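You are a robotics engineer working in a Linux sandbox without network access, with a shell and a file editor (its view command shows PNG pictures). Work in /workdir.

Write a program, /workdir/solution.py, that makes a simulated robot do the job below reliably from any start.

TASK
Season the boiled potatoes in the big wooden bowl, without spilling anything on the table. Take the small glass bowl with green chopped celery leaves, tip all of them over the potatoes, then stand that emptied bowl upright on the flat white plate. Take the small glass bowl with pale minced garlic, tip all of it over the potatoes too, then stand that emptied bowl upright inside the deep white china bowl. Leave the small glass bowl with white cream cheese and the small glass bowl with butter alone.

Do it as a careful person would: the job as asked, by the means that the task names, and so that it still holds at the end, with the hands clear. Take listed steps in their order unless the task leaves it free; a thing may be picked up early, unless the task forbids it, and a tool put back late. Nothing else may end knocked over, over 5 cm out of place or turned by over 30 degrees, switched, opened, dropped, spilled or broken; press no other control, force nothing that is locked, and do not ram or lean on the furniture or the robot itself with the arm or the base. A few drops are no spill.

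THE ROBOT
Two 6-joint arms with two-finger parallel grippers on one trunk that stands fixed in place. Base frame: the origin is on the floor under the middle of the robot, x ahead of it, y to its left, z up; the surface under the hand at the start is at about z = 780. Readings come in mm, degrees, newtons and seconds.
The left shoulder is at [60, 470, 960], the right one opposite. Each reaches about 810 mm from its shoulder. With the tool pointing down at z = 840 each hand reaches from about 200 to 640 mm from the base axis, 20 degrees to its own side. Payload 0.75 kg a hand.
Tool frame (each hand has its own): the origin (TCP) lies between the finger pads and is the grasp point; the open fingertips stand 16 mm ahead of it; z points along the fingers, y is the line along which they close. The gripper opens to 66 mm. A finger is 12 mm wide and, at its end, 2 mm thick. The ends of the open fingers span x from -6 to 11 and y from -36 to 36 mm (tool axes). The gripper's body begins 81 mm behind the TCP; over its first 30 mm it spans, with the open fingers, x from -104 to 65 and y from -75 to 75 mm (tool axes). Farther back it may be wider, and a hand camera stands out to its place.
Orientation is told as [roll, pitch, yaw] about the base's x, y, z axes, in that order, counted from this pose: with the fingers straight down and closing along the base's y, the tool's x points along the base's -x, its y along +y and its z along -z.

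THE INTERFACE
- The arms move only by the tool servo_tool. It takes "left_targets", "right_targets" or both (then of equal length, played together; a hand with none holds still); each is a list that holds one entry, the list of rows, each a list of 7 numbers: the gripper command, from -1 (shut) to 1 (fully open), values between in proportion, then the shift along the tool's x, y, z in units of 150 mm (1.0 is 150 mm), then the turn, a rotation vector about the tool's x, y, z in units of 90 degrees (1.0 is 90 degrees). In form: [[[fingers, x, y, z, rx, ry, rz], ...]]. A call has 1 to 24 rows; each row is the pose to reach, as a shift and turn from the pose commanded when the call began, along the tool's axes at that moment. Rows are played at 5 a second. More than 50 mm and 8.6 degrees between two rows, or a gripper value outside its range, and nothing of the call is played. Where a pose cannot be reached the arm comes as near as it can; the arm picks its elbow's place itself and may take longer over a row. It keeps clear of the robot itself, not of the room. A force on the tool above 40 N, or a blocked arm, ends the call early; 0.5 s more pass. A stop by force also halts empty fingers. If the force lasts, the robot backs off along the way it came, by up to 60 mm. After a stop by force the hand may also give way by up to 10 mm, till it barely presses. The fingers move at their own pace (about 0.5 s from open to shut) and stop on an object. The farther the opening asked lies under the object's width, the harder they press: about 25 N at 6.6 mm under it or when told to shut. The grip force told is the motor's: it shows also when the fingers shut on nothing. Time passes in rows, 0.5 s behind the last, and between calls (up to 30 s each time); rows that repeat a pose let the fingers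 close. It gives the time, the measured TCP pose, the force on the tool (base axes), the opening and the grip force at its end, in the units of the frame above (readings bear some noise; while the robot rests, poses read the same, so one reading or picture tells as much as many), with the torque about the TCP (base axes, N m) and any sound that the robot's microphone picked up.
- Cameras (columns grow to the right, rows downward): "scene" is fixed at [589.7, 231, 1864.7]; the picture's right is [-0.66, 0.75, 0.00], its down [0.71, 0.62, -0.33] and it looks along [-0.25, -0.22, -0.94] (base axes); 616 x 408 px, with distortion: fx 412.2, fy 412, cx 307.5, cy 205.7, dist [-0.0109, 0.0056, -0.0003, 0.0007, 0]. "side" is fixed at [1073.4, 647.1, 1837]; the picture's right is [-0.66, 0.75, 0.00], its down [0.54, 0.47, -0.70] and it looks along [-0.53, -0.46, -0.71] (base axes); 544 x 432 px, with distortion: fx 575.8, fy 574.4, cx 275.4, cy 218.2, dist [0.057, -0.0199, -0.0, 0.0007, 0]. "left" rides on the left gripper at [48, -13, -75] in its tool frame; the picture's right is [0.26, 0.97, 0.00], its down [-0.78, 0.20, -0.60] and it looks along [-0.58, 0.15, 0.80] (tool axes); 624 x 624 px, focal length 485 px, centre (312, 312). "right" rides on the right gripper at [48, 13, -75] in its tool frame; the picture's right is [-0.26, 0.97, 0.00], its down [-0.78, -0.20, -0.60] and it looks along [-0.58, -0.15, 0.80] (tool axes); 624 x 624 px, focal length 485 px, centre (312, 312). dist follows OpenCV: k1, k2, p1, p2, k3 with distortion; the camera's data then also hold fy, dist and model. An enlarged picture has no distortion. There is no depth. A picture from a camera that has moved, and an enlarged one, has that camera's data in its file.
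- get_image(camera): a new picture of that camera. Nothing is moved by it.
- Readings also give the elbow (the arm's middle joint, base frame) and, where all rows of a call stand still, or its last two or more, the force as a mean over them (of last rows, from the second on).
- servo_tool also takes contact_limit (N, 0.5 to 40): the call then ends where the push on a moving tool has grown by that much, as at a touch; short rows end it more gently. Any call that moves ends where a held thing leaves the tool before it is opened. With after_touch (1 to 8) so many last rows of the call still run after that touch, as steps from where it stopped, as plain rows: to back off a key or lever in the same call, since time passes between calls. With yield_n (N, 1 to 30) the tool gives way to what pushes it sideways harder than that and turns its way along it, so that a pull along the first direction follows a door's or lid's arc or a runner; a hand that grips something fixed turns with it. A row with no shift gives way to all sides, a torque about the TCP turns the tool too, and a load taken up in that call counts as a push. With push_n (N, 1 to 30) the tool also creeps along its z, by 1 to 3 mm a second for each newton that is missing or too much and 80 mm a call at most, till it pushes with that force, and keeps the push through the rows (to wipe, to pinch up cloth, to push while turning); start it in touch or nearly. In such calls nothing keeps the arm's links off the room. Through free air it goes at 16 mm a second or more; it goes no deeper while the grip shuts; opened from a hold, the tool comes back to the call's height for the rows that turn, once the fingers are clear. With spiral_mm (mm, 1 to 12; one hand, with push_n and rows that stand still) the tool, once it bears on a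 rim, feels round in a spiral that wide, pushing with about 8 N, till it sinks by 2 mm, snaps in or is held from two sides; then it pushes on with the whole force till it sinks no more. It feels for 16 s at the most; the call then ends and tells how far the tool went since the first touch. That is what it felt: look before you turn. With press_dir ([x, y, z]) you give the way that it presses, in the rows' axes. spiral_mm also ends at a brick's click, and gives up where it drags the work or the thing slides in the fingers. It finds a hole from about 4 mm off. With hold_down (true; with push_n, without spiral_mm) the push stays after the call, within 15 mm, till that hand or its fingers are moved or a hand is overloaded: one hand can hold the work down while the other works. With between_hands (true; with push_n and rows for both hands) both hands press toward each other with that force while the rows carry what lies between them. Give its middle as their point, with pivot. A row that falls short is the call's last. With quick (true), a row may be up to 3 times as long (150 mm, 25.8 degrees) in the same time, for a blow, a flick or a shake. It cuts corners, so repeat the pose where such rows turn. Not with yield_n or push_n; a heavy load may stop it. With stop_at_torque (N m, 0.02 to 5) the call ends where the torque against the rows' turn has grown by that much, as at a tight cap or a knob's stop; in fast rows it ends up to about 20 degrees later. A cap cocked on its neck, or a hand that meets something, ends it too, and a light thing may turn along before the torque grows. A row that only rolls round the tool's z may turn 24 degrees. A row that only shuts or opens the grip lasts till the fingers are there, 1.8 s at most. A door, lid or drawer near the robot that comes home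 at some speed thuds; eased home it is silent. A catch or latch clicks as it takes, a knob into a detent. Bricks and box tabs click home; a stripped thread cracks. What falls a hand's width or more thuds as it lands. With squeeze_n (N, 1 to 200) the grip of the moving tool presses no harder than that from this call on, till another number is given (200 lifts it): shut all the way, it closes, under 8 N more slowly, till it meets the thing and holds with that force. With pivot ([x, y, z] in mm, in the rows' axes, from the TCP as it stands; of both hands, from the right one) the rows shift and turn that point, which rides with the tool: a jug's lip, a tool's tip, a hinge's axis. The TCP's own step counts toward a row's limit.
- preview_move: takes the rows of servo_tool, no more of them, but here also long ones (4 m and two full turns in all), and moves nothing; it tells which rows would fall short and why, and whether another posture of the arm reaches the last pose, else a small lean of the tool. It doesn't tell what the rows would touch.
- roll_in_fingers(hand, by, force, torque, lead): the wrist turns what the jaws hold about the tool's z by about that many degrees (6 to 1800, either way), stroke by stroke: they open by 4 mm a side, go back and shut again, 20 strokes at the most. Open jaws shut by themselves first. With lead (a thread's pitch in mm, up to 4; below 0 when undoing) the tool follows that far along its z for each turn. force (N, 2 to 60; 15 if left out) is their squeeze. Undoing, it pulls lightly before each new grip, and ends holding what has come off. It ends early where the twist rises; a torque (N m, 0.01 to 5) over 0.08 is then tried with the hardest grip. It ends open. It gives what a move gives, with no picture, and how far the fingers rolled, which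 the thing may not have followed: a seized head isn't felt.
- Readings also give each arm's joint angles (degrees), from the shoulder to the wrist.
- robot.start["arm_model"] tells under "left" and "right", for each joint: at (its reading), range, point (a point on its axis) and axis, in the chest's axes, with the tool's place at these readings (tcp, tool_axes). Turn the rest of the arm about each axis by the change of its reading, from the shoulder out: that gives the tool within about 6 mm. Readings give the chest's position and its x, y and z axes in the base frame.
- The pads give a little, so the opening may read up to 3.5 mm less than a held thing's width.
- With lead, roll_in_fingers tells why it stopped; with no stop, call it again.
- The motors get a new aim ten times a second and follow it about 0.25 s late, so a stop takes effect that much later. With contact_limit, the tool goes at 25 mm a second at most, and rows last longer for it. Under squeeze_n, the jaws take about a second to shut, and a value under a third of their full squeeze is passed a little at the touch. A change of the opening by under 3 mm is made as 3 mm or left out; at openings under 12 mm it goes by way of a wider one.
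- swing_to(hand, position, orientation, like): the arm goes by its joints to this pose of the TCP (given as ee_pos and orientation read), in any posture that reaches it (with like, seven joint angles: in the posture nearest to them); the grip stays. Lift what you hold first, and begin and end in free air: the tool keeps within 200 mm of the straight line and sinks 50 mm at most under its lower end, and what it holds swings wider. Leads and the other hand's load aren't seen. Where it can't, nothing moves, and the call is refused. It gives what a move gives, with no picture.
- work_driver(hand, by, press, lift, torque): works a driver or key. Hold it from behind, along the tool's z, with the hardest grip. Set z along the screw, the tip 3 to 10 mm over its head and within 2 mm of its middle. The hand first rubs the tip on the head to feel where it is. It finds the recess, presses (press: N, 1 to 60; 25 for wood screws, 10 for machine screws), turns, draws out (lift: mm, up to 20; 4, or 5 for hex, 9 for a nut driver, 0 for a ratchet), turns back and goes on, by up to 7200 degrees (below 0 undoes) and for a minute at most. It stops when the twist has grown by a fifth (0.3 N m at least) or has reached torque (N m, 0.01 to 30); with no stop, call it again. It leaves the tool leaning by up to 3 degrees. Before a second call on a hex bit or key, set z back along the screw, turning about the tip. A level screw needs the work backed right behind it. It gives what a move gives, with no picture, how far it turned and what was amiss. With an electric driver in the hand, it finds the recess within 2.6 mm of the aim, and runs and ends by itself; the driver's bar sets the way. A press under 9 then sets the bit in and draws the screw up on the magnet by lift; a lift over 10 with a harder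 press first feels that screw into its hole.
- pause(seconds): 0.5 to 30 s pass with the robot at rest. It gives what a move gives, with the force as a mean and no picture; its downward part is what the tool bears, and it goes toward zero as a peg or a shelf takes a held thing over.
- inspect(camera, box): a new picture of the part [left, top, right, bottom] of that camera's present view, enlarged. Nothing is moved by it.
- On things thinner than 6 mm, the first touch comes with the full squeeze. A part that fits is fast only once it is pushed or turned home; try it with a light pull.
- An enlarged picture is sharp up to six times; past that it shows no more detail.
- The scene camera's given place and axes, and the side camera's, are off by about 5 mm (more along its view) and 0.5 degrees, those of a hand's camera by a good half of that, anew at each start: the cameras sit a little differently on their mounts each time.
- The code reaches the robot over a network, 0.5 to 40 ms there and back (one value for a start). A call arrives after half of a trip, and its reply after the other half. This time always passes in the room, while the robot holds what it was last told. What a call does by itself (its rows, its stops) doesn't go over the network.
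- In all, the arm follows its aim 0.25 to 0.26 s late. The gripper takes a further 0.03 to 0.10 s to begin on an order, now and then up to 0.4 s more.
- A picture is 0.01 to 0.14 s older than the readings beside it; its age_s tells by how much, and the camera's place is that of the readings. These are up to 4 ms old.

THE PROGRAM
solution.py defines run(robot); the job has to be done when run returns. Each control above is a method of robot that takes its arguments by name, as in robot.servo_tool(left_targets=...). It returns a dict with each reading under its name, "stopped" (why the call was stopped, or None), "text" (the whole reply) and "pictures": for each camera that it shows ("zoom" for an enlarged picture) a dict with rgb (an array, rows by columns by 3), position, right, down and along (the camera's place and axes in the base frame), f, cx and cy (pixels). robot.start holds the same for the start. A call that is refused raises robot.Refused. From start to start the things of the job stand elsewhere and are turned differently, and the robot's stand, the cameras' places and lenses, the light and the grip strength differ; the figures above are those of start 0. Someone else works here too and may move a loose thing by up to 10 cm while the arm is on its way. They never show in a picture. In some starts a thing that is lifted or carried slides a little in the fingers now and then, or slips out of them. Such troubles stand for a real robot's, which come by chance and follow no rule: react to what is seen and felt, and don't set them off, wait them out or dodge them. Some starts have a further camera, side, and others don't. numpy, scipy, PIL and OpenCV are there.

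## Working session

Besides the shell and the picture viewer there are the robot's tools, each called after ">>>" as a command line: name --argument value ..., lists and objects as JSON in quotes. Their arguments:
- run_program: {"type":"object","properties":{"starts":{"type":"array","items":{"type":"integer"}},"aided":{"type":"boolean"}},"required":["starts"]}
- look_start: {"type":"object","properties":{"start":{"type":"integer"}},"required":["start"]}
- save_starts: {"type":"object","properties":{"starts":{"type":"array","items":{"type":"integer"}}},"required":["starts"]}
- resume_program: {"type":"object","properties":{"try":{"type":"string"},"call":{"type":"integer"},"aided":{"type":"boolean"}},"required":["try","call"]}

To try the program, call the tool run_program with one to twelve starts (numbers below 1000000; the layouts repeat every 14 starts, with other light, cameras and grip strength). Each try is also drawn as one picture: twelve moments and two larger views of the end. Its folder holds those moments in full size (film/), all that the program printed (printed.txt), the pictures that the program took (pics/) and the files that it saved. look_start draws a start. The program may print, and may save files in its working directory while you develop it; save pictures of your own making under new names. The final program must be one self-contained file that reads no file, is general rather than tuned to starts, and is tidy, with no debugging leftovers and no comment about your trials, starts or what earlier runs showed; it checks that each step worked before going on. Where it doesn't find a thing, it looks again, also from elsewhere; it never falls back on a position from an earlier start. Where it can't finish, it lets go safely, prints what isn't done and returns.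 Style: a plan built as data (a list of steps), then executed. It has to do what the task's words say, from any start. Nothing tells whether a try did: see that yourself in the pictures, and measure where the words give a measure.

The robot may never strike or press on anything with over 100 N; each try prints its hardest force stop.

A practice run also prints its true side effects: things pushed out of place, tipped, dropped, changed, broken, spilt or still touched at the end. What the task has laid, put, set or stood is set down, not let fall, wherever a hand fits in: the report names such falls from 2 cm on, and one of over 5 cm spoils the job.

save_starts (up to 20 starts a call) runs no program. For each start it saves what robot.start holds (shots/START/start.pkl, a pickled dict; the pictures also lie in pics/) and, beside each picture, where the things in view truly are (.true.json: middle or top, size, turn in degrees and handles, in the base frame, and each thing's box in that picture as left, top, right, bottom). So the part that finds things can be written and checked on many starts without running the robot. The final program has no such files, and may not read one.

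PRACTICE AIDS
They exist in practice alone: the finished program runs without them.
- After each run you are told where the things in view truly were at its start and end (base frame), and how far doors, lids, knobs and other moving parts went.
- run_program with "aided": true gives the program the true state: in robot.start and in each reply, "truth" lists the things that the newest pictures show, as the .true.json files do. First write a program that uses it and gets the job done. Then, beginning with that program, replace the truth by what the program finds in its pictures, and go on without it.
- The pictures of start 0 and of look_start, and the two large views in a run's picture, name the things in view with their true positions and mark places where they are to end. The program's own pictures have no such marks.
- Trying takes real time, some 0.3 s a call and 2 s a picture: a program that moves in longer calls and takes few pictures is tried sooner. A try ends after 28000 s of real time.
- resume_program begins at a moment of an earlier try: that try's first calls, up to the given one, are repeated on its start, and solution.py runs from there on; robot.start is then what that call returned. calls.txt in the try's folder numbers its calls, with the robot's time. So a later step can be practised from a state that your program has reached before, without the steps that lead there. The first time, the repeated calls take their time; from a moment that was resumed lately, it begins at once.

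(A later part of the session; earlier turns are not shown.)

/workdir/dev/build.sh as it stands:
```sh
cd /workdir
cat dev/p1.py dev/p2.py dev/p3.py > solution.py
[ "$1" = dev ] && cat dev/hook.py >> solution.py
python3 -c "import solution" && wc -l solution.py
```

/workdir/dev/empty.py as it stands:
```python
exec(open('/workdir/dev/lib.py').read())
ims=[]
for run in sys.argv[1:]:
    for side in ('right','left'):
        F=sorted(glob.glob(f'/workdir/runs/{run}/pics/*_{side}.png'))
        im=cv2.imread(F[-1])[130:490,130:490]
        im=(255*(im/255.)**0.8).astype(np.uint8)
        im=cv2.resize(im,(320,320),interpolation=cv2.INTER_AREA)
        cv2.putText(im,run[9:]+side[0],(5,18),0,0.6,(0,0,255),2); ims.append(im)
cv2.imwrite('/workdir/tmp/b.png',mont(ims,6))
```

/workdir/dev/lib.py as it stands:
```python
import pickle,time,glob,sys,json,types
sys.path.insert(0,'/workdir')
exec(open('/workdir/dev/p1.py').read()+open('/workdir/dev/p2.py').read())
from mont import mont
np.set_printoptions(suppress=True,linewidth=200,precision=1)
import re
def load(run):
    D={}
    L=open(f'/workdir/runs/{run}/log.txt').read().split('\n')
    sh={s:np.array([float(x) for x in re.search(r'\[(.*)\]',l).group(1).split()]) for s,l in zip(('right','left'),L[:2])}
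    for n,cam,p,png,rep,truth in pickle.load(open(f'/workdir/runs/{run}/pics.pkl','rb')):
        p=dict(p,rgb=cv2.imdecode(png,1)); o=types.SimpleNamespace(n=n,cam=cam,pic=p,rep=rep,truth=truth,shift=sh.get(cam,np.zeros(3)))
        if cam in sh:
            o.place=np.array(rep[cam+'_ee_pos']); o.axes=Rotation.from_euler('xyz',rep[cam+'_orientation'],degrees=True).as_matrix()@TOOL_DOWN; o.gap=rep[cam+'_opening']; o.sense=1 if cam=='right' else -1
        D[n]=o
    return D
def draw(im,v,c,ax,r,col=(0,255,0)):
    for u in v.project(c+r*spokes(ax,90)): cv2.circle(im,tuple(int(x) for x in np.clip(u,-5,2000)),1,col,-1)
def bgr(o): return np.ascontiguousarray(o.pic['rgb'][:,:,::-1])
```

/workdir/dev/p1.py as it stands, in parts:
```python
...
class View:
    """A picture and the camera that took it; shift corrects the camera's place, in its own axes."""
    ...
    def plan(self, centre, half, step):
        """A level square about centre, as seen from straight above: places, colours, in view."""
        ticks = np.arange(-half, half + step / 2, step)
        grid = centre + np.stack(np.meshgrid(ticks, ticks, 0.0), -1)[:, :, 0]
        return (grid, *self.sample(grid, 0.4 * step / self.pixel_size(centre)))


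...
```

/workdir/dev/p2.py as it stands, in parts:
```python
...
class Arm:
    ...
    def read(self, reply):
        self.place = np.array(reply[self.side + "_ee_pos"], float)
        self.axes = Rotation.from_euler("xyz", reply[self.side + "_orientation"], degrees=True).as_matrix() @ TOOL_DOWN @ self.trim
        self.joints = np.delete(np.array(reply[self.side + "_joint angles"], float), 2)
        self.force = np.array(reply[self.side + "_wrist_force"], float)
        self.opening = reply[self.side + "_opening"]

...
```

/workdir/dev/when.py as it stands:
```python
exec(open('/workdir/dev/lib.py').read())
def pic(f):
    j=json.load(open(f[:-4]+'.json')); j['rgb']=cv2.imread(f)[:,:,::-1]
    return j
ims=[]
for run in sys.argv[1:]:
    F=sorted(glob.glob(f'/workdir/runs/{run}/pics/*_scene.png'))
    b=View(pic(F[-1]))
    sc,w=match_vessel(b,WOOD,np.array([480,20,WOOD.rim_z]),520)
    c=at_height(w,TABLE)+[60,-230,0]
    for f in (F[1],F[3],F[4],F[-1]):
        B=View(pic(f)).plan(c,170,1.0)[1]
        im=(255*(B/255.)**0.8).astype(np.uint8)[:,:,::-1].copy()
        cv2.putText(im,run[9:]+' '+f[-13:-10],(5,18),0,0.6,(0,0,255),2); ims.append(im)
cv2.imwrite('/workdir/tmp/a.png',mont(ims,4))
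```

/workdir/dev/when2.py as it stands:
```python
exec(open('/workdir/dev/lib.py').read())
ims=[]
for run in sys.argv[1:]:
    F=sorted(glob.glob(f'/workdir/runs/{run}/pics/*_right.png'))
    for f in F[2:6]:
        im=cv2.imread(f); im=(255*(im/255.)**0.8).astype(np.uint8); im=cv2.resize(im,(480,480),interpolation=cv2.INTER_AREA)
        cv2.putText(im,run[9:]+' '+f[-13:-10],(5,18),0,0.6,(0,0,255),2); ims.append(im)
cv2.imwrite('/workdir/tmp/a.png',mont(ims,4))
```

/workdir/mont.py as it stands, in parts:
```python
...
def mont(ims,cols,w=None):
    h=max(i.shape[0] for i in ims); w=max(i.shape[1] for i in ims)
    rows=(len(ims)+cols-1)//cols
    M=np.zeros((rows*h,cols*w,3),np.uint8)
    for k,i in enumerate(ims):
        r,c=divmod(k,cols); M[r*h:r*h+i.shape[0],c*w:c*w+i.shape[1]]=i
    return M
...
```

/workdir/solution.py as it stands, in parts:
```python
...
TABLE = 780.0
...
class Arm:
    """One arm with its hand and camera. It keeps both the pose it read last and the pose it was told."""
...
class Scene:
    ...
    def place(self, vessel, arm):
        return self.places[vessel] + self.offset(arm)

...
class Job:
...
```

View /workdir/tmp/a.png

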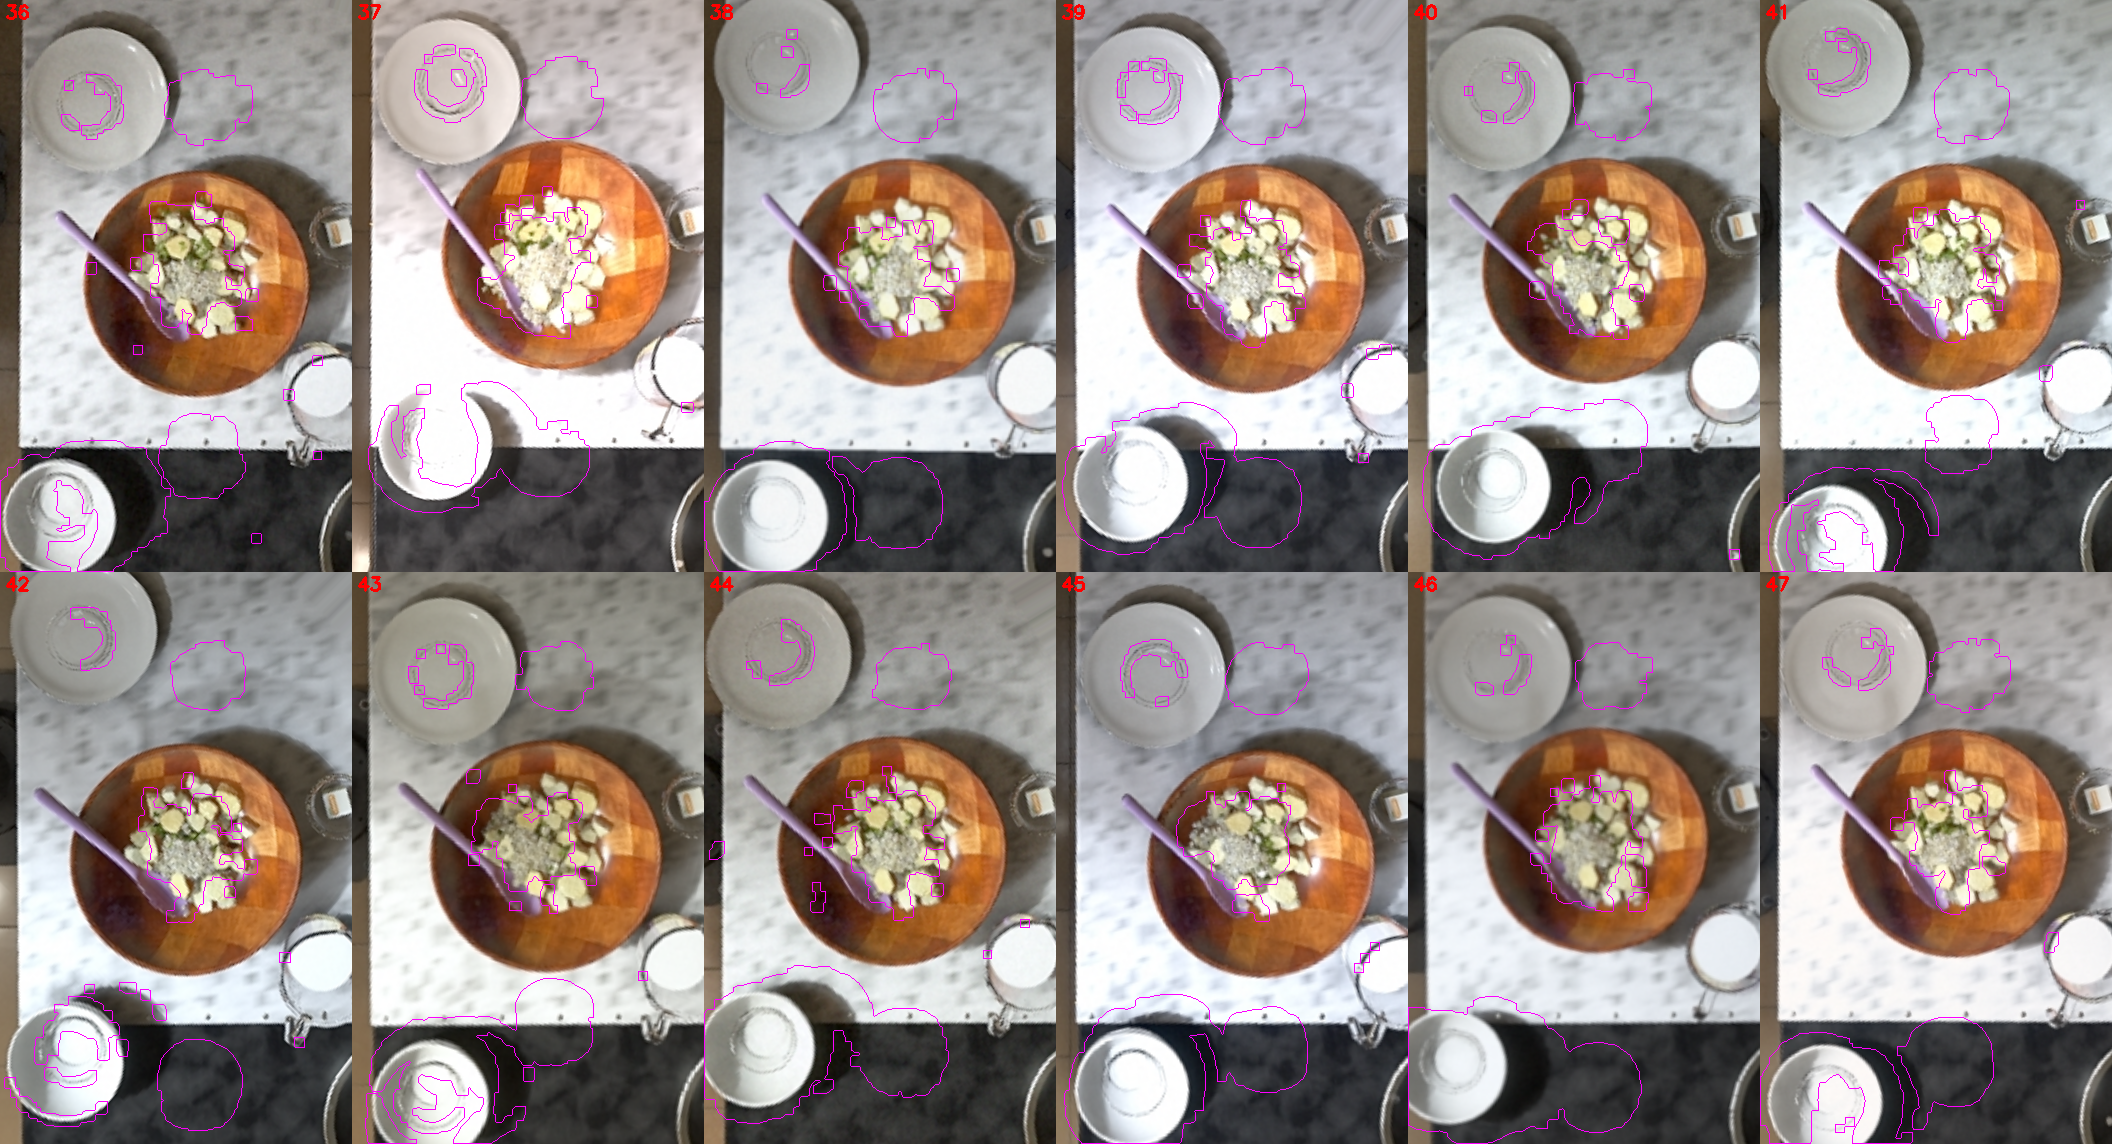

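```bash
cd /workdir
cp solution.py dev/final_043.py
cat > dev/probe.py <<'EOF'

# ---- probe: pictures after each sub-move of the pinch, only the first take
_play3=Arm.play
_P={'on':False}
def _play4(self,poses,**k):
    _play3(self,poses,**k)
    if _P['on'] and self.place[2]<TABLE+62:
        self.robot.get_image(camera=self.side); self.robot.get_image(camera='scene')
Arm.play=_play4
_pinch=Job.pinch
def _pinch2(self,*a,**k):
    _P['on']=True
    try: return _pinch(self,*a,**k)
    finally: _P['on']=False
Job.pinch=_pinch2
PLAN=PLAN[:1]
Job.clear_hands=lambda s:None
EOF
sh dev/build.sh dev; cat dev/probe.py >> solution.py; cat dev/lg.sh; cat dev/v.py
```

```text
1166 solution.py
sed -E 's/woode\[[^ ]* //; s/get_image //; s/ servi.*//; s/ plate\[.*//; s/ q \[[^]]*\]//; s/\[ +/[/g; s/ +/ /g; s/(lag \[[^]]*\]) \[[^]]*\]/\1/; s/ guess \[[^]]*\]//' /workdir/runs/$1/log.txt | cut -c1-150 | sed -n "${2:-1},${3:-200}p"
exec(open('/workdir/dev/lib.py').read())
ims=[]
for spec in sys.argv[2:]:
    run,ns=spec.split(':'); D=load(run)
    for n in ns.split(','):
        o=D[int(n)]; im=(255*(bgr(o)/255.)**0.7).astype(np.uint8)
        if o.cam in('left','right'): im=im[40:500,:460] if o.cam=='right' else im[40:500,164:]
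        im=cv2.resize(im,(460,460)); cv2.putText(im,run+' '+n,(2,14),0,0.5,(0,255,255),1); ims.append(im)
cv2.imwrite('/workdir/tmp/a.png',mont(ims,int(sys.argv[1])))
```

>>> run_program --starts '[50,52,54,55,59]' --aided true

```text
start 50: the program ran to its end; ended at 29 s after 30 calls; force stops 0; side effects: herb bowl is still touched; picture: runs/044_start50/film.png
truly, at the start (base frame, mm): small glass bowl middle [600.0, -180.0, 801.0], turned -90.0 degrees; wooden bowl middle [580.0, 50.0, 822.0], turned -90.0 degrees; side plate middle [445.0, -190.0, 790.0], turned -90.0 degrees; small glass bowl middle [593.0, 293.0, 801.0], turned -13.0 degrees; serving dish middle [410.0, 364.0, 814.0], turned 73.0 degrees; serving spoon middle [484.0, 46.0, 845.0], turned -134.0 degrees; potato piece middle [507.0, 61.0, 798.0], turned -89.0 degrees; potato piece middle [521.0, 75.0, 795.0], turned -89.0 degrees; potato piece middle [531.0, 47.0, 815.0], turned -97.0 degrees; potato piece middle [537.0, -10.0, 800.0], turned -90.0 degrees; potato piece middle [570.0, 95.0, 814.0], turned -86.0 degrees; potato piece middle [523.0, 30.0, 798.0], turned -93.0 degrees; potato piece middle [554.0, -25.0, 801.0], turned -92.0 degrees; potato piece middle [552.0, 74.0, 797.0], turned -91.0 degrees; potato piece middle [559.0, 10.0, 814.0], turned -89.0 degrees; potato piece middle [563.0, 50.0, 811.0], turned -85.0 degrees
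truly, at the end (base frame, mm): small glass bowl middle [603.0, -181.0, 802.0], turned -94.0 degrees; wooden bowl middle [580.0, 50.0, 822.0], turned -90.0 degrees; side plate middle [445.0, -190.0, 790.0], turned -90.0 degrees; small glass bowl middle [593.0, 293.0, 801.0], turned -13.0 degrees; serving dish middle [410.0, 364.0, 814.0], turned 73.0 degrees; potato piece middle [589.0, -43.0, 807.0], turned -90.0 degrees; potato piece middle [598.0, -31.0, 802.0], turned -95.0 degrees; potato piece middle [554.0, -25.0, 801.0], turned -92.0 degrees; potato piece middle [570.0, -16.0, 793.0], turned -90.0 degrees; potato piece middle [619.0, -18.0, 796.0], turned -100.0 degrees; potato piece middle [581.0, -11.0, 814.0], turned -83.0 degrees; potato piece middle [637.0, -18.0, 812.0], turned -89.0 degrees; potato piece middle [537.0, -10.0, 800.0], turned -90.0 degrees; potato piece middle [606.0, -9.0, 816.0], turned -80.0 degrees; potato piece middle [598.0, -6.0, 794.0], turned -104.0 degrees; potato piece middle [559.0, 10.0, 814.0], turned -89.0 degrees
Both bowls are emptied over the potatoes and stand in their places.

start 52: the program ran to its end; ended at 30 s after 30 calls; force stops 0; side effects: herb bowl is still touched; picture: runs/044_start52/film.png
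truly, at the start (base frame, mm): small glass bowl middle [600.0, -230.0, 801.0], turned -90.0 degrees; wooden bowl middle [580.0, 0.0, 822.0], turned -90.0 degrees; side plate middle [426.0, -287.0, 790.0], turned -102.0 degrees; small glass bowl middle [584.0, 313.0, 801.0], turned 74.0 degrees; serving dish middle [417.0, 321.0, 814.0], turned 1.0 degrees; serving spoon middle [484.0, -4.0, 845.0], turned -134.0 degrees; potato piece middle [507.0, 11.0, 798.0], turned -89.0 degrees; potato piece middle [522.0, -20.0, 798.0], turned -93.0 degrees; potato piece middle [531.0, -3.0, 815.0], turned -97.0 degrees; potato piece middle [537.0, -60.0, 800.0], turned -90.0 degrees; potato piece middle [559.0, -40.0, 814.0], turned -89.0 degrees; potato piece middle [554.0, -75.0, 801.0], turned -92.0 degrees; potato piece middle [544.0, -38.0, 794.0], turned -98.0 degrees; potato piece middle [521.0, 25.0, 795.0], turned -89.0 degrees; potato piece middle [548.0, -22.0, 794.0], turned -89.0 degrees; potato piece middle [563.0, 0.0, 811.0], turned -85.0 degrees
truly, at the end (base frame, mm): small glass bowl middle [600.0, -231.0, 801.0], turned -90.0 degrees; wooden bowl middle [580.0, 0.0, 822.0], turned -90.0 degrees; side plate middle [426.0, -287.0, 790.0], turned -102.0 degrees; small glass bowl middle [584.0, 313.0, 801.0], turned 74.0 degrees; serving dish middle [417.0, 321.0, 814.0], turned 1.0 degrees; potato piece middle [589.0, -93.0, 807.0], turned -90.0 degrees; potato piece middle [598.0, -81.0, 802.0], turned -95.0 degrees; potato piece middle [554.0, -75.0, 801.0], turned -92.0 degrees; potato piece middle [570.0, -66.0, 793.0], turned -90.0 degrees; potato piece middle [619.0, -68.0, 796.0], turned -100.0 degrees; potato piece middle [581.0, -61.0,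 814.0], turned -83.0 degrees; potato piece middle [537.0, -60.0, 800.0], turned -90.0 degrees; potato piece middle [637.0, -68.0, 812.0], turned -89.0 degrees; potato piece middle [606.0, -59.0, 816.0], turned -80.0 degrees; potato piece middle [598.0, -56.0, 794.0], turned -104.0 degrees; potato piece middle [559.0, -40.0, 814.0], turned -89.0 degrees
Both bowls are emptied over the potatoes and stand in their places.

start 54: the program ran to its end; ended at 30 s after 31 calls; force stops 0; side effects: herb bowl is still touched; picture: runs/044_start54/film.png
truly, at the start (base frame, mm): small glass bowl middle [550.0, -230.0, 801.0], turned -90.0 degrees; wooden bowl middle [530.0, 0.0, 822.0], turned -90.0 degrees; side plate middle [395.0, -240.0, 790.0], turned -90.0 degrees; small glass bowl middle [540.0, 230.0, 801.0], turned -90.0 degrees; serving dish middle [402.0, 280.0, 814.0], turned -88.0 degrees; serving spoon middle [434.0, -4.0, 845.0], turned -134.0 degrees; potato piece middle [457.0, 11.0, 798.0], turned -89.0 degrees; potato piece middle [471.0, 25.0, 795.0], turned -89.0 degrees; potato piece middle [481.0, -2.0, 815.0], turned -97.0 degrees; potato piece middle [520.0, 45.0, 814.0], turned -86.0 degrees; potato piece middle [473.0, -19.0, 798.0], turned -93.0 degrees; potato piece middle [502.0, 24.0, 797.0], turned -91.0 degrees; potato piece middle [513.0, 0.0, 811.0], turned -85.0 degrees; potato piece middle [509.0, -40.0, 814.0], turned -89.0 degrees; potato piece middle [534.0, 22.0, 809.0], turned -97.0 degrees; potato piece middle [498.0, -21.0, 794.0], turned -89.0 degrees
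truly, at the end (base frame, mm): small glass bowl middle [553.0, -231.0, 802.0], turned -94.0 degrees; wooden bowl middle [530.0, 0.0, 822.0], turned -90.0 degrees; side plate middle [395.0, -240.0, 790.0], turned -90.0 degrees; small glass bowl middle [540.0, 230.0, 801.0], turned -90.0 degrees; serving dish middle [402.0, 280.0, 814.0], turned -88.0 degrees; potato piece middle [539.0, -93.0, 807.0], turned -90.0 degrees; potato piece middle [548.0, -81.0, 802.0], turned -95.0 degrees; potato piece middle [504.0, -75.0, 801.0], turned -92.0 degrees; potato piece middle [520.0, -66.0, 793.0], turned -90.0 degrees; potato piece middle [569.0, -68.0, 796.0], turned -99.0 degrees; potato piece middle [531.0, -61.0, 814.0], turned -83.0 degrees; potato piece middle [587.0, -68.0, 812.0], turned -89.0 degrees; potato piece middle [487.0, -59.0, 800.0], turned -90.0 degrees; potato piece middle [556.0, -59.0, 816.0], turned -80.0 degrees; potato piece middle [519.0, -46.0, 793.0], turned -90.0 degrees; potato piece middle [509.0, -40.0, 814.0], turned -89.0 degrees
Both bowls are emptied over the potatoes and stand in their places.

start 55: the program ran to its end; ended at 28 s after 30 calls; force stops 0; side effects: herb bowl is still touched; picture: runs/044_start55/film.png
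truly, at the start (base frame, mm): small glass bowl middle [600.0, -180.0, 801.0], turned -90.0 degrees; wooden bowl middle [580.0, 50.0, 822.0], turned -90.0 degrees; side plate middle [425.0, -238.0, 790.0], turned -100.0 degrees; small glass bowl middle [590.0, 264.0, 801.0], turned -170.0 degrees; serving dish middle [426.0, 400.0, 814.0], turned -78.0 degrees; serving spoon middle [484.0, 46.0, 845.0], turned -134.0 degrees; potato piece middle [507.0, 61.0, 798.0], turned -89.0 degrees; potato piece middle [531.0, 47.0, 815.0], turned -97.0 degrees; potato piece middle [521.0, 75.0, 795.0], turned -89.0 degrees; potato piece middle [523.0, 30.0, 798.0], turned -93.0 degrees; potato piece middle [570.0, 95.0, 814.0], turned -86.0 degrees; potato piece middle [552.0, 74.0, 797.0], turned -91.0 degrees; potato piece middle [563.0, 50.0, 811.0], turned -85.0 degrees; potato piece middle [559.0, 10.0, 814.0], turned -89.0 degrees; potato piece middle [584.0, 72.0, 809.0], turned -97.0 degrees; potato piece middle [537.0, -10.0, 800.0], turned -90.0 degrees
truly, at the end (base frame, mm): small glass bowl middle [601.0, -181.0, 801.0], turned -92.0 degrees; wooden bowl middle [580.0, 50.0, 822.0], turned -90.0 degrees; side plate middle [425.0, -238.0, 790.0], turned -100.0 degrees; small glass bowl middle [590.0, 264.0, 801.0], turned -170.0 degrees; serving dish middle [426.0, 400.0, 814.0], turned -78.0 degrees; potato piece middle [589.0, -43.0, 807.0], turned -90.0 degrees; potato piece middle [598.0, -31.0, 802.0], turned -95.0 degrees; potato piece middle [554.0, -25.0, 801.0], turned -92.0 degrees; potato piece middle [581.0, -11.0, 814.0], turned -83.0 degrees; potato piece middle [537.0, -10.0, 800.0], turned -90.0 degrees; potato piece middle [637.0, -18.0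, 812.0], turned -89.0 degrees; potato piece middle [606.0, -9.0, 816.0], turned -80.0 degrees; potato piece middle [598.0, -6.0, 794.0], turned -104.0 degrees; potato piece middle [559.0, 10.0, 814.0], turned -89.0 degrees; potato piece middle [590.0, 12.0, 814.0], turned -91.0 degrees; potato piece middle [634.0, 1.0, 797.0], turned -70.0 degrees
Both bowls are emptied over the potatoes and stand in their places.

start 59: the program ran to its end; ended at 29 s after 31 calls; force stops 0; side effects: herb bowl is still touched; picture: runs/044_start59/film.png
truly, at the start (base frame, mm): small glass bowl middle [550.0, -230.0, 801.0], turned -90.0 degrees; wooden bowl middle [530.0, 0.0, 822.0], turned -90.0 degrees; side plate middle [395.0, -240.0, 790.0], turned -90.0 degrees; small glass bowl middle [545.0, 264.0, 801.0], turned 3.0 degrees; serving dish middle [366.0, 296.0, 814.0], turned -111.0 degrees; serving spoon middle [434.0, -4.0, 845.0], turned -134.0 degrees; potato piece middle [487.0, -59.0, 800.0], turned -90.0 degrees; potato piece middle [457.0, 11.0, 798.0], turned -89.0 degrees; potato piece middle [481.0, -2.0, 815.0], turned -97.0 degrees; potato piece middle [473.0, -19.0, 798.0], turned -93.0 degrees; potato piece middle [504.0, -75.0, 801.0], turned -92.0 degrees; potato piece middle [509.0, -40.0, 814.0], turned -89.0 degrees; potato piece middle [471.0, 25.0, 795.0], turned -89.0 degrees; potato piece middle [520.0, 45.0, 814.0], turned -86.0 degrees; potato piece middle [494.0, -38.0, 794.0], turned -98.0 degrees; potato piece middle [531.0, -61.0, 814.0], turned -83.0 degrees
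truly, at the end (base frame, mm): small glass bowl middle [550.0, -230.0, 801.0], turned -91.0 degrees; wooden bowl middle [530.0, 0.0, 822.0], turned -90.0 degrees; side plate middle [395.0, -240.0, 790.0], turned -90.0 degrees; small glass bowl middle [545.0, 264.0, 801.0], turned 3.0 degrees; serving dish middle [366.0, 296.0, 814.0], turned -111.0 degrees; potato piece middle [539.0, -93.0, 807.0], turned -90.0 degrees; potato piece middle [548.0, -81.0, 802.0], turned -95.0 degrees; potato piece middle [504.0, -75.0, 801.0], turned -92.0 degrees; potato piece middle [520.0, -66.0, 793.0], turned -90.0 degrees; potato piece middle [531.0, -61.0, 814.0], turned -83.0 degrees; potato piece middle [487.0, -59.0, 800.0], turned -90.0 degrees; potato piece middle [587.0, -68.0, 812.0], turned -89.0 degrees; potato piece middle [556.0, -59.0, 816.0], turned -80.0 degrees; potato piece middle [509.0, -40.0, 814.0], turned -89.0 degrees; potato piece middle [540.0, -38.0, 814.0], turned -91.0 degrees; potato piece middle [494.0, -38.0, 794.0], turned -98.0 degrees
Both bowls are emptied over the potatoes and stand in their places.
```

```bash
cd /workdir && for s in 50 52 54 55 59; do echo == $s; grep -E "#.* r n|PIC get_image right" runs/044_start$s/log.txt | tail -14 | sed -E 's/woode\[[^ ]* //; s/ q \[[^]]*\]//; s/\[ +/[/g; s/ +/ /g; s/ plate\[.*//' | cut -c1-170; done; cat > dev/probev.py <<'EOF'
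exec(open('/workdir/dev/lib.py').read())
ims=[]
for run in sys.argv[1:]:
    D=load(run)
    S=[o for o in D.values() if o.cam=='scene' and o.n>10]
    g=[t for t in S[0].truth if t['name']=='small glass bowl']
    first=[o for o in D.values() if o.cam=='scene'][0]
    c=np.array(min([t['centre'] for t in first.truth if t['name']=='small glass bowl'],key=lambda p:p[1]))*[1,1,0]+[40,0,780]
    for o in S[-5:]:
        B=View(o.pic).plan(c,180,1.0)[1]
        im=(255*(B/255.)**0.8).astype(np.uint8)[:,:,::-1].copy()
        cv2.putText(im,run[9:]+' '+str(o.n),(5,18),0,0.6,(0,0,255),2); ims.append(im)
cv2.imwrite('/workdir/tmp/a.png',mont(ims,5))
EOF
python3 dev/probev.py 044_start50 044_start52 044_start54 044_start55 044_start59
```

```text
== 50
 #12 PIC get_image right glass[600,-180,801]/0
 #13 r n2 [563.5 -203.3 853.8] lag [-1.3 -1.4 2.2] [0.4 0.8 0.3] F [-15.7 -8.8 2.1] gap 34.0 res 2.0 t 22
 #14 r n3 [565.1 -200.7 824.1] lag [-1.6 -1.6 1.4] [0.2 0.3 0. ] F [-12. -7. 3.2] gap 34.0 res 2.0 t 24
 #15 PIC get_image right glass[600,-180,801]/0
 #17 PIC get_image right glass[600,-180,801]/0
 #18 r n4 [565.8 -199.9 823.5] lag [-0.9 -0.8 0.8] [0.2 0.3 0. ] F [-15.3 -8.6 2. ] gap 6.1 res 1.2 t 25
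 #19 PIC get_image right glass[600,-180,801]/0
 #21 r n1 [565.2 -198.5 818.6] lag [-3.3 -1.3 2.5] [0.4 0.3 -0.3] F [-14.6 -6.8 2.8] gap 6.1 res 2.4 t 26
 #22 PIC get_image right glass[600,-180,801]/0
 #24 r n1 [568.8 -196.1 809.8] lag [-3.4 -0.4 1.1] [0.5 0.4 -0.2] F [-16.6 -8.4 2.7] gap 6.1 res 1.7 t 27
 #25 PIC get_image right glass[600,-180,801]/0
 #27 r n7 [569.5 -195.1 810.6] lag [-2.7 0.6 1.9] [0.5 0.4 -0.1] F [-14.8 -6.8 2.8] gap 3.7 res 2.1 t 29
 #28 PIC get_image right glass[603,-181,802]/2
 #30 PIC get_image right glass[603,-181,802]/2
== 52
 #12 PIC get_image right glass[600,-230,801]/0
 #13 r n2 [562.6 -259.4 849.6] lag [-3.9 1.9 0.1] [0.7 0.7 0.4] F [-13.5 -4.5 3.3] gap 33.8 res 1.4 t 23
 #14 r n3 [566.2 -259.4 826.7] lag [-4.2 2.5 2.5] [0.6 0.5 0.3] F [-13.4 -4.5 2.5] gap 33.8 res 2.3 t 24
 #15 PIC get_image right glass[600,-230,801]/0
 #17 PIC get_image right glass[600,-230,801]/0
 #18 r n4 [567.5 -259.7 827.2] lag [-2.9 2.2 3. ] [0.7 0.4 0.2] F [-12.7 -3.8 3.5] gap 6.1 res 3.0 t 26
 #19 PIC get_image right glass[600,-230,801]/0
 #21 r n1 [567.7 -258.4 817.1] lag [-2.3 1. 3.5] [0.6 0.3 -0. ] F [-13.4 -4. 4.1] gap 6.1 res 3.4 t 27
 #22 PIC get_image right glass[598,-232,803]/5
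 #24 r n1 [569.4 -255.2 811.4] lag [-1.5 1.9 4. ] [0.7 0.3 -0.1] F [-13.6 -5. 5.2] gap 6.1 res 4.2 t 28
 #25 PIC get_image right glass[599,-231,801]/2
 #27 r n7 [571. -254. 811.7] lag [0.1 3.1 4.3] [0.8 0.1 -0.2] F [-4.1 -1. 4.8] gap 3.4 res 4.1 t 30
 #28 PIC get_image right glass[600,-231,801]/0
 #30 PIC get_image right glass[600,-231,801]/0
== 54
 #12 r n2 [510.7 -265.8 835.1] lag [-3.3 -3.4 -2.4] [-1.3 0.3 0.1] F [-14.8 -4. 3.3] gap 34.1 res 0.2 t 22
 #13 PIC get_image right glass[550,-230,801]/0
 #15 r n2 [520. -263.3 824.8] lag [-3.6 -3.4 -2.4] [-1.1 0.4 0.2] F [-14.4 -4.2 4.4] gap 34.1 res 0.6 t 23
 #16 PIC get_image right glass[550,-230,801]/0
 #18 PIC get_image right glass[550,-230,801]/0
 #19 r n4 [522.1 -263.6 825.1] lag [-1.5 -3.7 -2.1] [-1.1 -0.1 -0. ] F [-8.6 -3.7 4. ] gap 6.0 res 0.6 t 25
 #20 PIC get_image right glass[549,-230,801]/0
 #22 r n1 [521.2 -263.2 817.1] lag [-2.8 -5.7 -0.9] [-0.8 0.1 -0.2] F [-12.8 -6.1 3.7] gap 6.0 res 1.1 t 26
 #23 PIC get_image right glass[548,-232,803]/5
 #25 r n1 [523.7 -260.5 809.8] lag [-3.1 -6. -1.3] [-1.1 0.2 0.2] F [-14.2 -6.5 5. ] gap 6.0 res 1.4 t 27
 #26 PIC get_image right glass[549,-232,803]/6
 #28 r n7 [525.4 -258.4 810.9] lag [-1.4 -3.9 -0.2] [-0.9 -0.2 0.3] F [-8. -3.4 6.1] gap 3.6 res 2.5 t 29
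 #29 PIC get_image right glass[553,-231,802]/2
 #31 PIC get_image right glass[553,-231,802]/2
== 55
 #12 PIC get_image right glass[600,-180,801]/0
 #13 r n2 [562.1 -206.1 854.2] lag [-1.3 -5.4 -3.4] [-1.3 0.3 0. ] F [-13.9 -7.8 2.1] gap 34.0 res -0.8 t 22
 #14 r n3 [565.2 -203.5 823.8] lag [0. -4.6 -3.4] [-1. 0. 0.1] F [-14.5 -7.4 1.7] gap 34.0 res -1.0 t 23
 #15 PIC get_image right glass[600,-180,801]/0
 #17 PIC get_image right glass[600,-180,801]/0
 #18 r n4 [566.1 -203.8 824.1] lag [0.9 -4.9 -3.1] [-1.3 -0.1 0.2] F [-15.7 -8.6 1.7] gap 5.9 res -0.9 t 25
 #19 PIC get_image right glass[600,-180,801]/0
 #21 r n1 [566.2 -202.6 816.5] lag [1.1 -5.3 -2.2] [-1.2 -0. -0. ] F [-17. -9. 1.9] gap 6.1 res -0.3 t 25
 #22 PIC get_image right glass[599,-181,802]/2
 #24 r n1 [567.2 -201.4 809.3] lag [0.8 -5.5 -2.8] [-1.3 0.1 -0.2] F [-14.5 -7.5 4.8] gap 6.1 res 0.6 t 26
 #25 PIC get_image right glass[598,-182,803]/6
 #27 r n7 [568.3 -199.4 810.6] lag [1.9 -3.5 -1.5] [-0.9 -0.1 -0.1] F [-5. -2.2 5.4] gap 3.4 res 1.5 t 28
 #28 PIC get_image right glass[601,-181,801]/2
 #30 PIC get_image right glass[601,-181,801]/2
== 59
 #12 r n2 [502.2 -253.9 838.7] lag [-2.7 -0.3 1.7] [0.5 0.4 0.2] F [-12.5 -6.6 3.6] gap 34.1 res 2.4 t 23
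 #13 PIC get_image right glass[550,-230,801]/0
 #15 r n2 [509.2 -250.1 823.2] lag [-2.7 -0.3 2.3] [0.3 0.4 0.4] F [-13.2 -7.2 3.9] gap 34.1 res 2.8 t 24
 #16 PIC get_image right glass[550,-230,801]/0
 #18 PIC get_image right glass[550,-230,801]/0
 #19 r n4 [510.6 -248.4 823.5] lag [-1.3 1.4 2.6] [0.7 0.3 0.1] F [-7.2 -4.2 2.5] gap 6.0 res 2.3 t 25
 #20 PIC get_image right glass[550,-230,801]/0
 #22 r n1 [511.2 -248.1 814.9] lag [-1.7 0.4 3.9] [0.9 0.3 -0.1] F [-10.8 -5.8 5.1] gap 6.1 res 4.1 t 26
 #23 PIC get_image right glass[549,-231,802]/4
 #25 r n1 [512.6 -246.5 806.3] lag [-2.1 0. 2.4] [0.9 0.1 -0.2] F [-13.2 -7.8 5. ] gap 6.1 res 3.3 t 27
 #26 PIC get_image right glass[547,-232,804]/9
 #28 r n7 [515.3 -244.4 808.2] lag [0.6 2.1 4.3] [0.8 -0.3 0.1] F [-7.9 -3.7 4.9] gap 2.9 res 4.2 t 29
 #29 PIC get_image right glass[550,-230,801]/1
 #31 PIC get_image right glass[550,-230,801]/1
```

View /workdir/tmp/a.png

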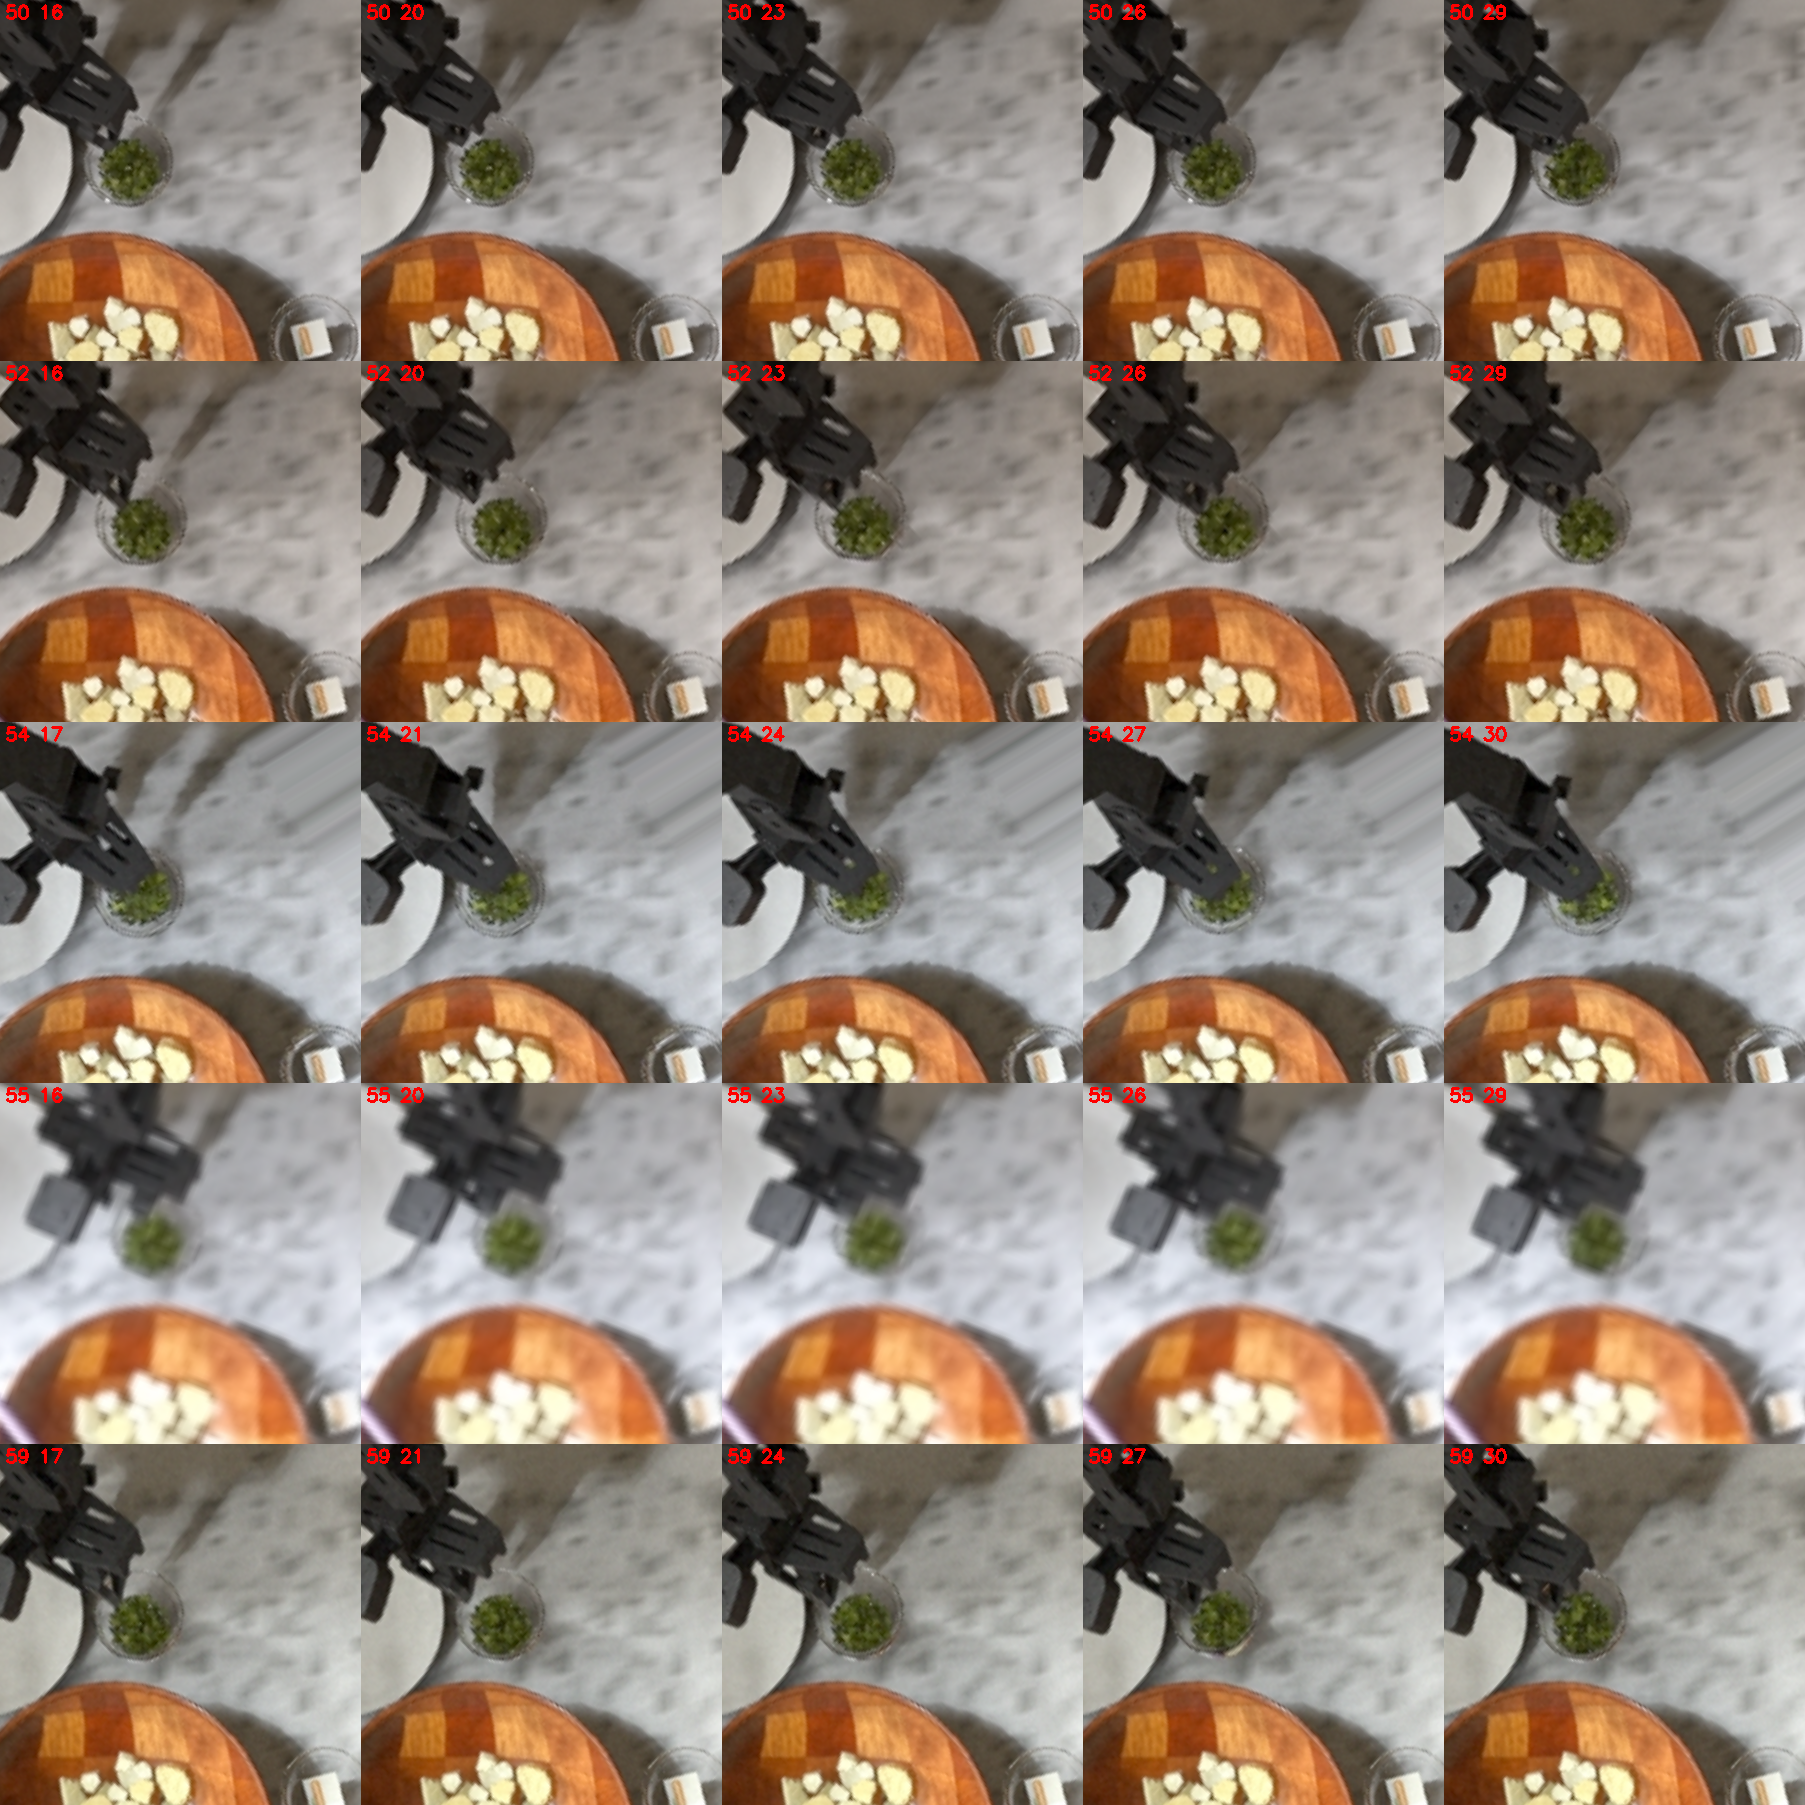

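```bash
cd /workdir && cat > solution.py <<'EOF'
def run(robot):
    r = robot.get_image(camera="scene")
    robot.get_image(camera="right")
    print([(t["centre"], t["tilt"]) for t in r.get("truth") or [] if t["name"] == "small glass bowl"])
EOF
for s in 50 52 54 55 59; do echo $s $(sed -n 12,23p runs/043_start$s/calls.txt | awk '{printf "%s:%s:%s ", $1,$2,substr($4,1,1)}'); done
```

```text
50 12:20.1:g 13:21.2:s 14:22.3:s 15:22.3:g 16:23.9:s 17:24.7:s 18:25.4:s 19:27.6:s 20:27.6:g 21:32.2:s 22:32.2:g 23:32.4:g
52 12:20.8:g 13:22.0:s 14:23.1:s 15:23.1:g 16:24.8:s 17:25.5:s 18:26.3:s 19:28.2:s 20:28.2:g 21:32.3:s 22:32.4:g 23:32.5:g
54 12:22.1:s 13:23.1:s 14:23.1:g 15:24.0:s 16:25.6:s 17:26.3:s 18:27.0:s 19:29.0:s 20:29.0:g 21:33.3:s 22:33.3:g 23:33.5:g
55 12:20.8:g 13:21.9:s 14:23.1:s 15:23.1:g 16:24.8:s 17:25.5:s 18:26.2:s 19:28.3:s 20:28.3:g 21:32.8:s 22:32.8:g 23:32.9:g
59 12:21.9:s 13:23.0:s 14:23.0:g 15:24.6:s 16:25.5:s 17:26.2:s 18:28.4:s 19:28.4:g 20:32.5:s 21:32.5:g 22:32.6:g 23:38.0:s
```

>>> resume_program --try "043_start50" --call 19 --aided true

```text
start 50: the program ran to its end; ended at 28 s after 2 calls; force stops 0; side effects: herb bowl is still touched; picture: runs/045_start50/film.png
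truly, at the start (base frame, mm): small glass bowl middle [600.0, -180.0, 801.0], turned -90.0 degrees; wooden bowl middle [580.0, 50.0, 822.0], turned -90.0 degrees; side plate middle [445.0, -190.0, 790.0], turned -90.0 degrees; small glass bowl middle [593.0, 293.0, 801.0], turned -13.0 degrees; serving dish middle [410.0, 364.0, 814.0], turned 73.0 degrees; serving spoon middle [484.0, 46.0, 845.0], turned -134.0 degrees; potato piece middle [507.0, 61.0, 798.0], turned -89.0 degrees; potato piece middle [521.0, 75.0, 795.0], turned -89.0 degrees; potato piece middle [531.0, 47.0, 815.0], turned -97.0 degrees; potato piece middle [537.0, -10.0, 800.0], turned -90.0 degrees; potato piece middle [570.0, 95.0, 814.0], turned -86.0 degrees; potato piece middle [523.0, 30.0, 798.0], turned -93.0 degrees; potato piece middle [554.0, -25.0, 801.0], turned -92.0 degrees; potato piece middle [552.0, 74.0, 797.0], turned -91.0 degrees; potato piece middle [559.0, 10.0, 814.0], turned -89.0 degrees; potato piece middle [563.0, 50.0, 811.0], turned -85.0 degrees
truly, at the end (base frame, mm): small glass bowl middle [602.0, -181.0, 801.0], turned -92.0 degrees; wooden bowl middle [580.0, 50.0, 822.0], turned -90.0 degrees; side plate middle [445.0, -190.0, 790.0], turned -90.0 degrees; small glass bowl middle [593.0, 293.0, 801.0], turned -13.0 degrees; serving dish middle [410.0, 364.0, 814.0], turned 73.0 degrees; potato piece middle [589.0, -43.0, 807.0], turned -90.0 degrees; potato piece middle [598.0, -31.0, 802.0], turned -95.0 degrees; potato piece middle [554.0, -25.0, 801.0], turned -92.0 degrees; potato piece middle [570.0, -16.0, 793.0], turned -90.0 degrees; potato piece middle [581.0, -11.0, 814.0], turned -83.0 degrees; potato piece middle [537.0, -10.0,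 800.0], turned -90.0 degrees; potato piece middle [637.0, -18.0, 812.0], turned -89.0 degrees; potato piece middle [606.0, -9.0, 816.0], turned -80.0 degrees; potato piece middle [559.0, 10.0, 814.0], turned -89.0 degrees; potato piece middle [634.0, 1.0, 797.0], turned -70.0 degrees; potato piece middle [590.0, 12.0, 814.0], turned -91.0 degrees
[([602.0, -181.0, 801.0], 0), ([593.0, 293.0, 801.0], 0)]
```

>>> resume_program --try "043_start52" --call 19 --aided true

```text
start 52: the program ran to its end; ended at 28 s after 2 calls; force stops 0; side effects: herb bowl is still touched; picture: runs/046_start52/film.png
truly, at the start (base frame, mm): small glass bowl middle [600.0, -230.0, 801.0], turned -90.0 degrees; wooden bowl middle [580.0, 0.0, 822.0], turned -90.0 degrees; side plate middle [426.0, -287.0, 790.0], turned -102.0 degrees; small glass bowl middle [584.0, 313.0, 801.0], turned 74.0 degrees; serving dish middle [417.0, 321.0, 814.0], turned 1.0 degrees; serving spoon middle [484.0, -4.0, 845.0], turned -134.0 degrees; potato piece middle [507.0, 11.0, 798.0], turned -89.0 degrees; potato piece middle [522.0, -20.0, 798.0], turned -93.0 degrees; potato piece middle [531.0, -3.0, 815.0], turned -97.0 degrees; potato piece middle [537.0, -60.0, 800.0], turned -90.0 degrees; potato piece middle [559.0, -40.0, 814.0], turned -89.0 degrees; potato piece middle [554.0, -75.0, 801.0], turned -92.0 degrees; potato piece middle [544.0, -38.0, 794.0], turned -98.0 degrees; potato piece middle [521.0, 25.0, 795.0], turned -89.0 degrees; potato piece middle [548.0, -22.0, 794.0], turned -89.0 degrees; potato piece middle [563.0, 0.0, 811.0], turned -85.0 degrees
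truly, at the end (base frame, mm): small glass bowl middle [599.0, -231.0, 801.0], turned -89.0 degrees; wooden bowl middle [580.0, 0.0, 822.0], turned -90.0 degrees; side plate middle [426.0, -287.0, 790.0], turned -102.0 degrees; small glass bowl middle [584.0, 313.0, 801.0], turned 74.0 degrees; serving dish middle [417.0, 321.0, 814.0], turned 1.0 degrees; potato piece middle [589.0, -93.0, 807.0], turned -90.0 degrees; potato piece middle [598.0, -81.0, 802.0], turned -95.0 degrees; potato piece middle [554.0, -75.0, 801.0], turned -92.0 degrees; potato piece middle [570.0, -66.0, 793.0], turned -90.0 degrees; potato piece middle [581.0, -61.0, 814.0], turned -84.0 degrees; potato piece middle [537.0, -60.0, 800.0], turned -90.0 degrees; potato piece middle [637.0, -68.0, 812.0], turned -89.0 degrees; potato piece middle [606.0, -59.0, 816.0], turned -80.0 degrees; potato piece middle [559.0, -40.0, 814.0], turned -89.0 degrees; potato piece middle [590.0, -38.0, 814.0], turned -91.0 degrees; potato piece middle [634.0, -49.0, 797.0], turned -70.0 degrees
[([599.0, -231.0, 801.0], 0), ([584.0, 313.0, 801.0], 0)]
```

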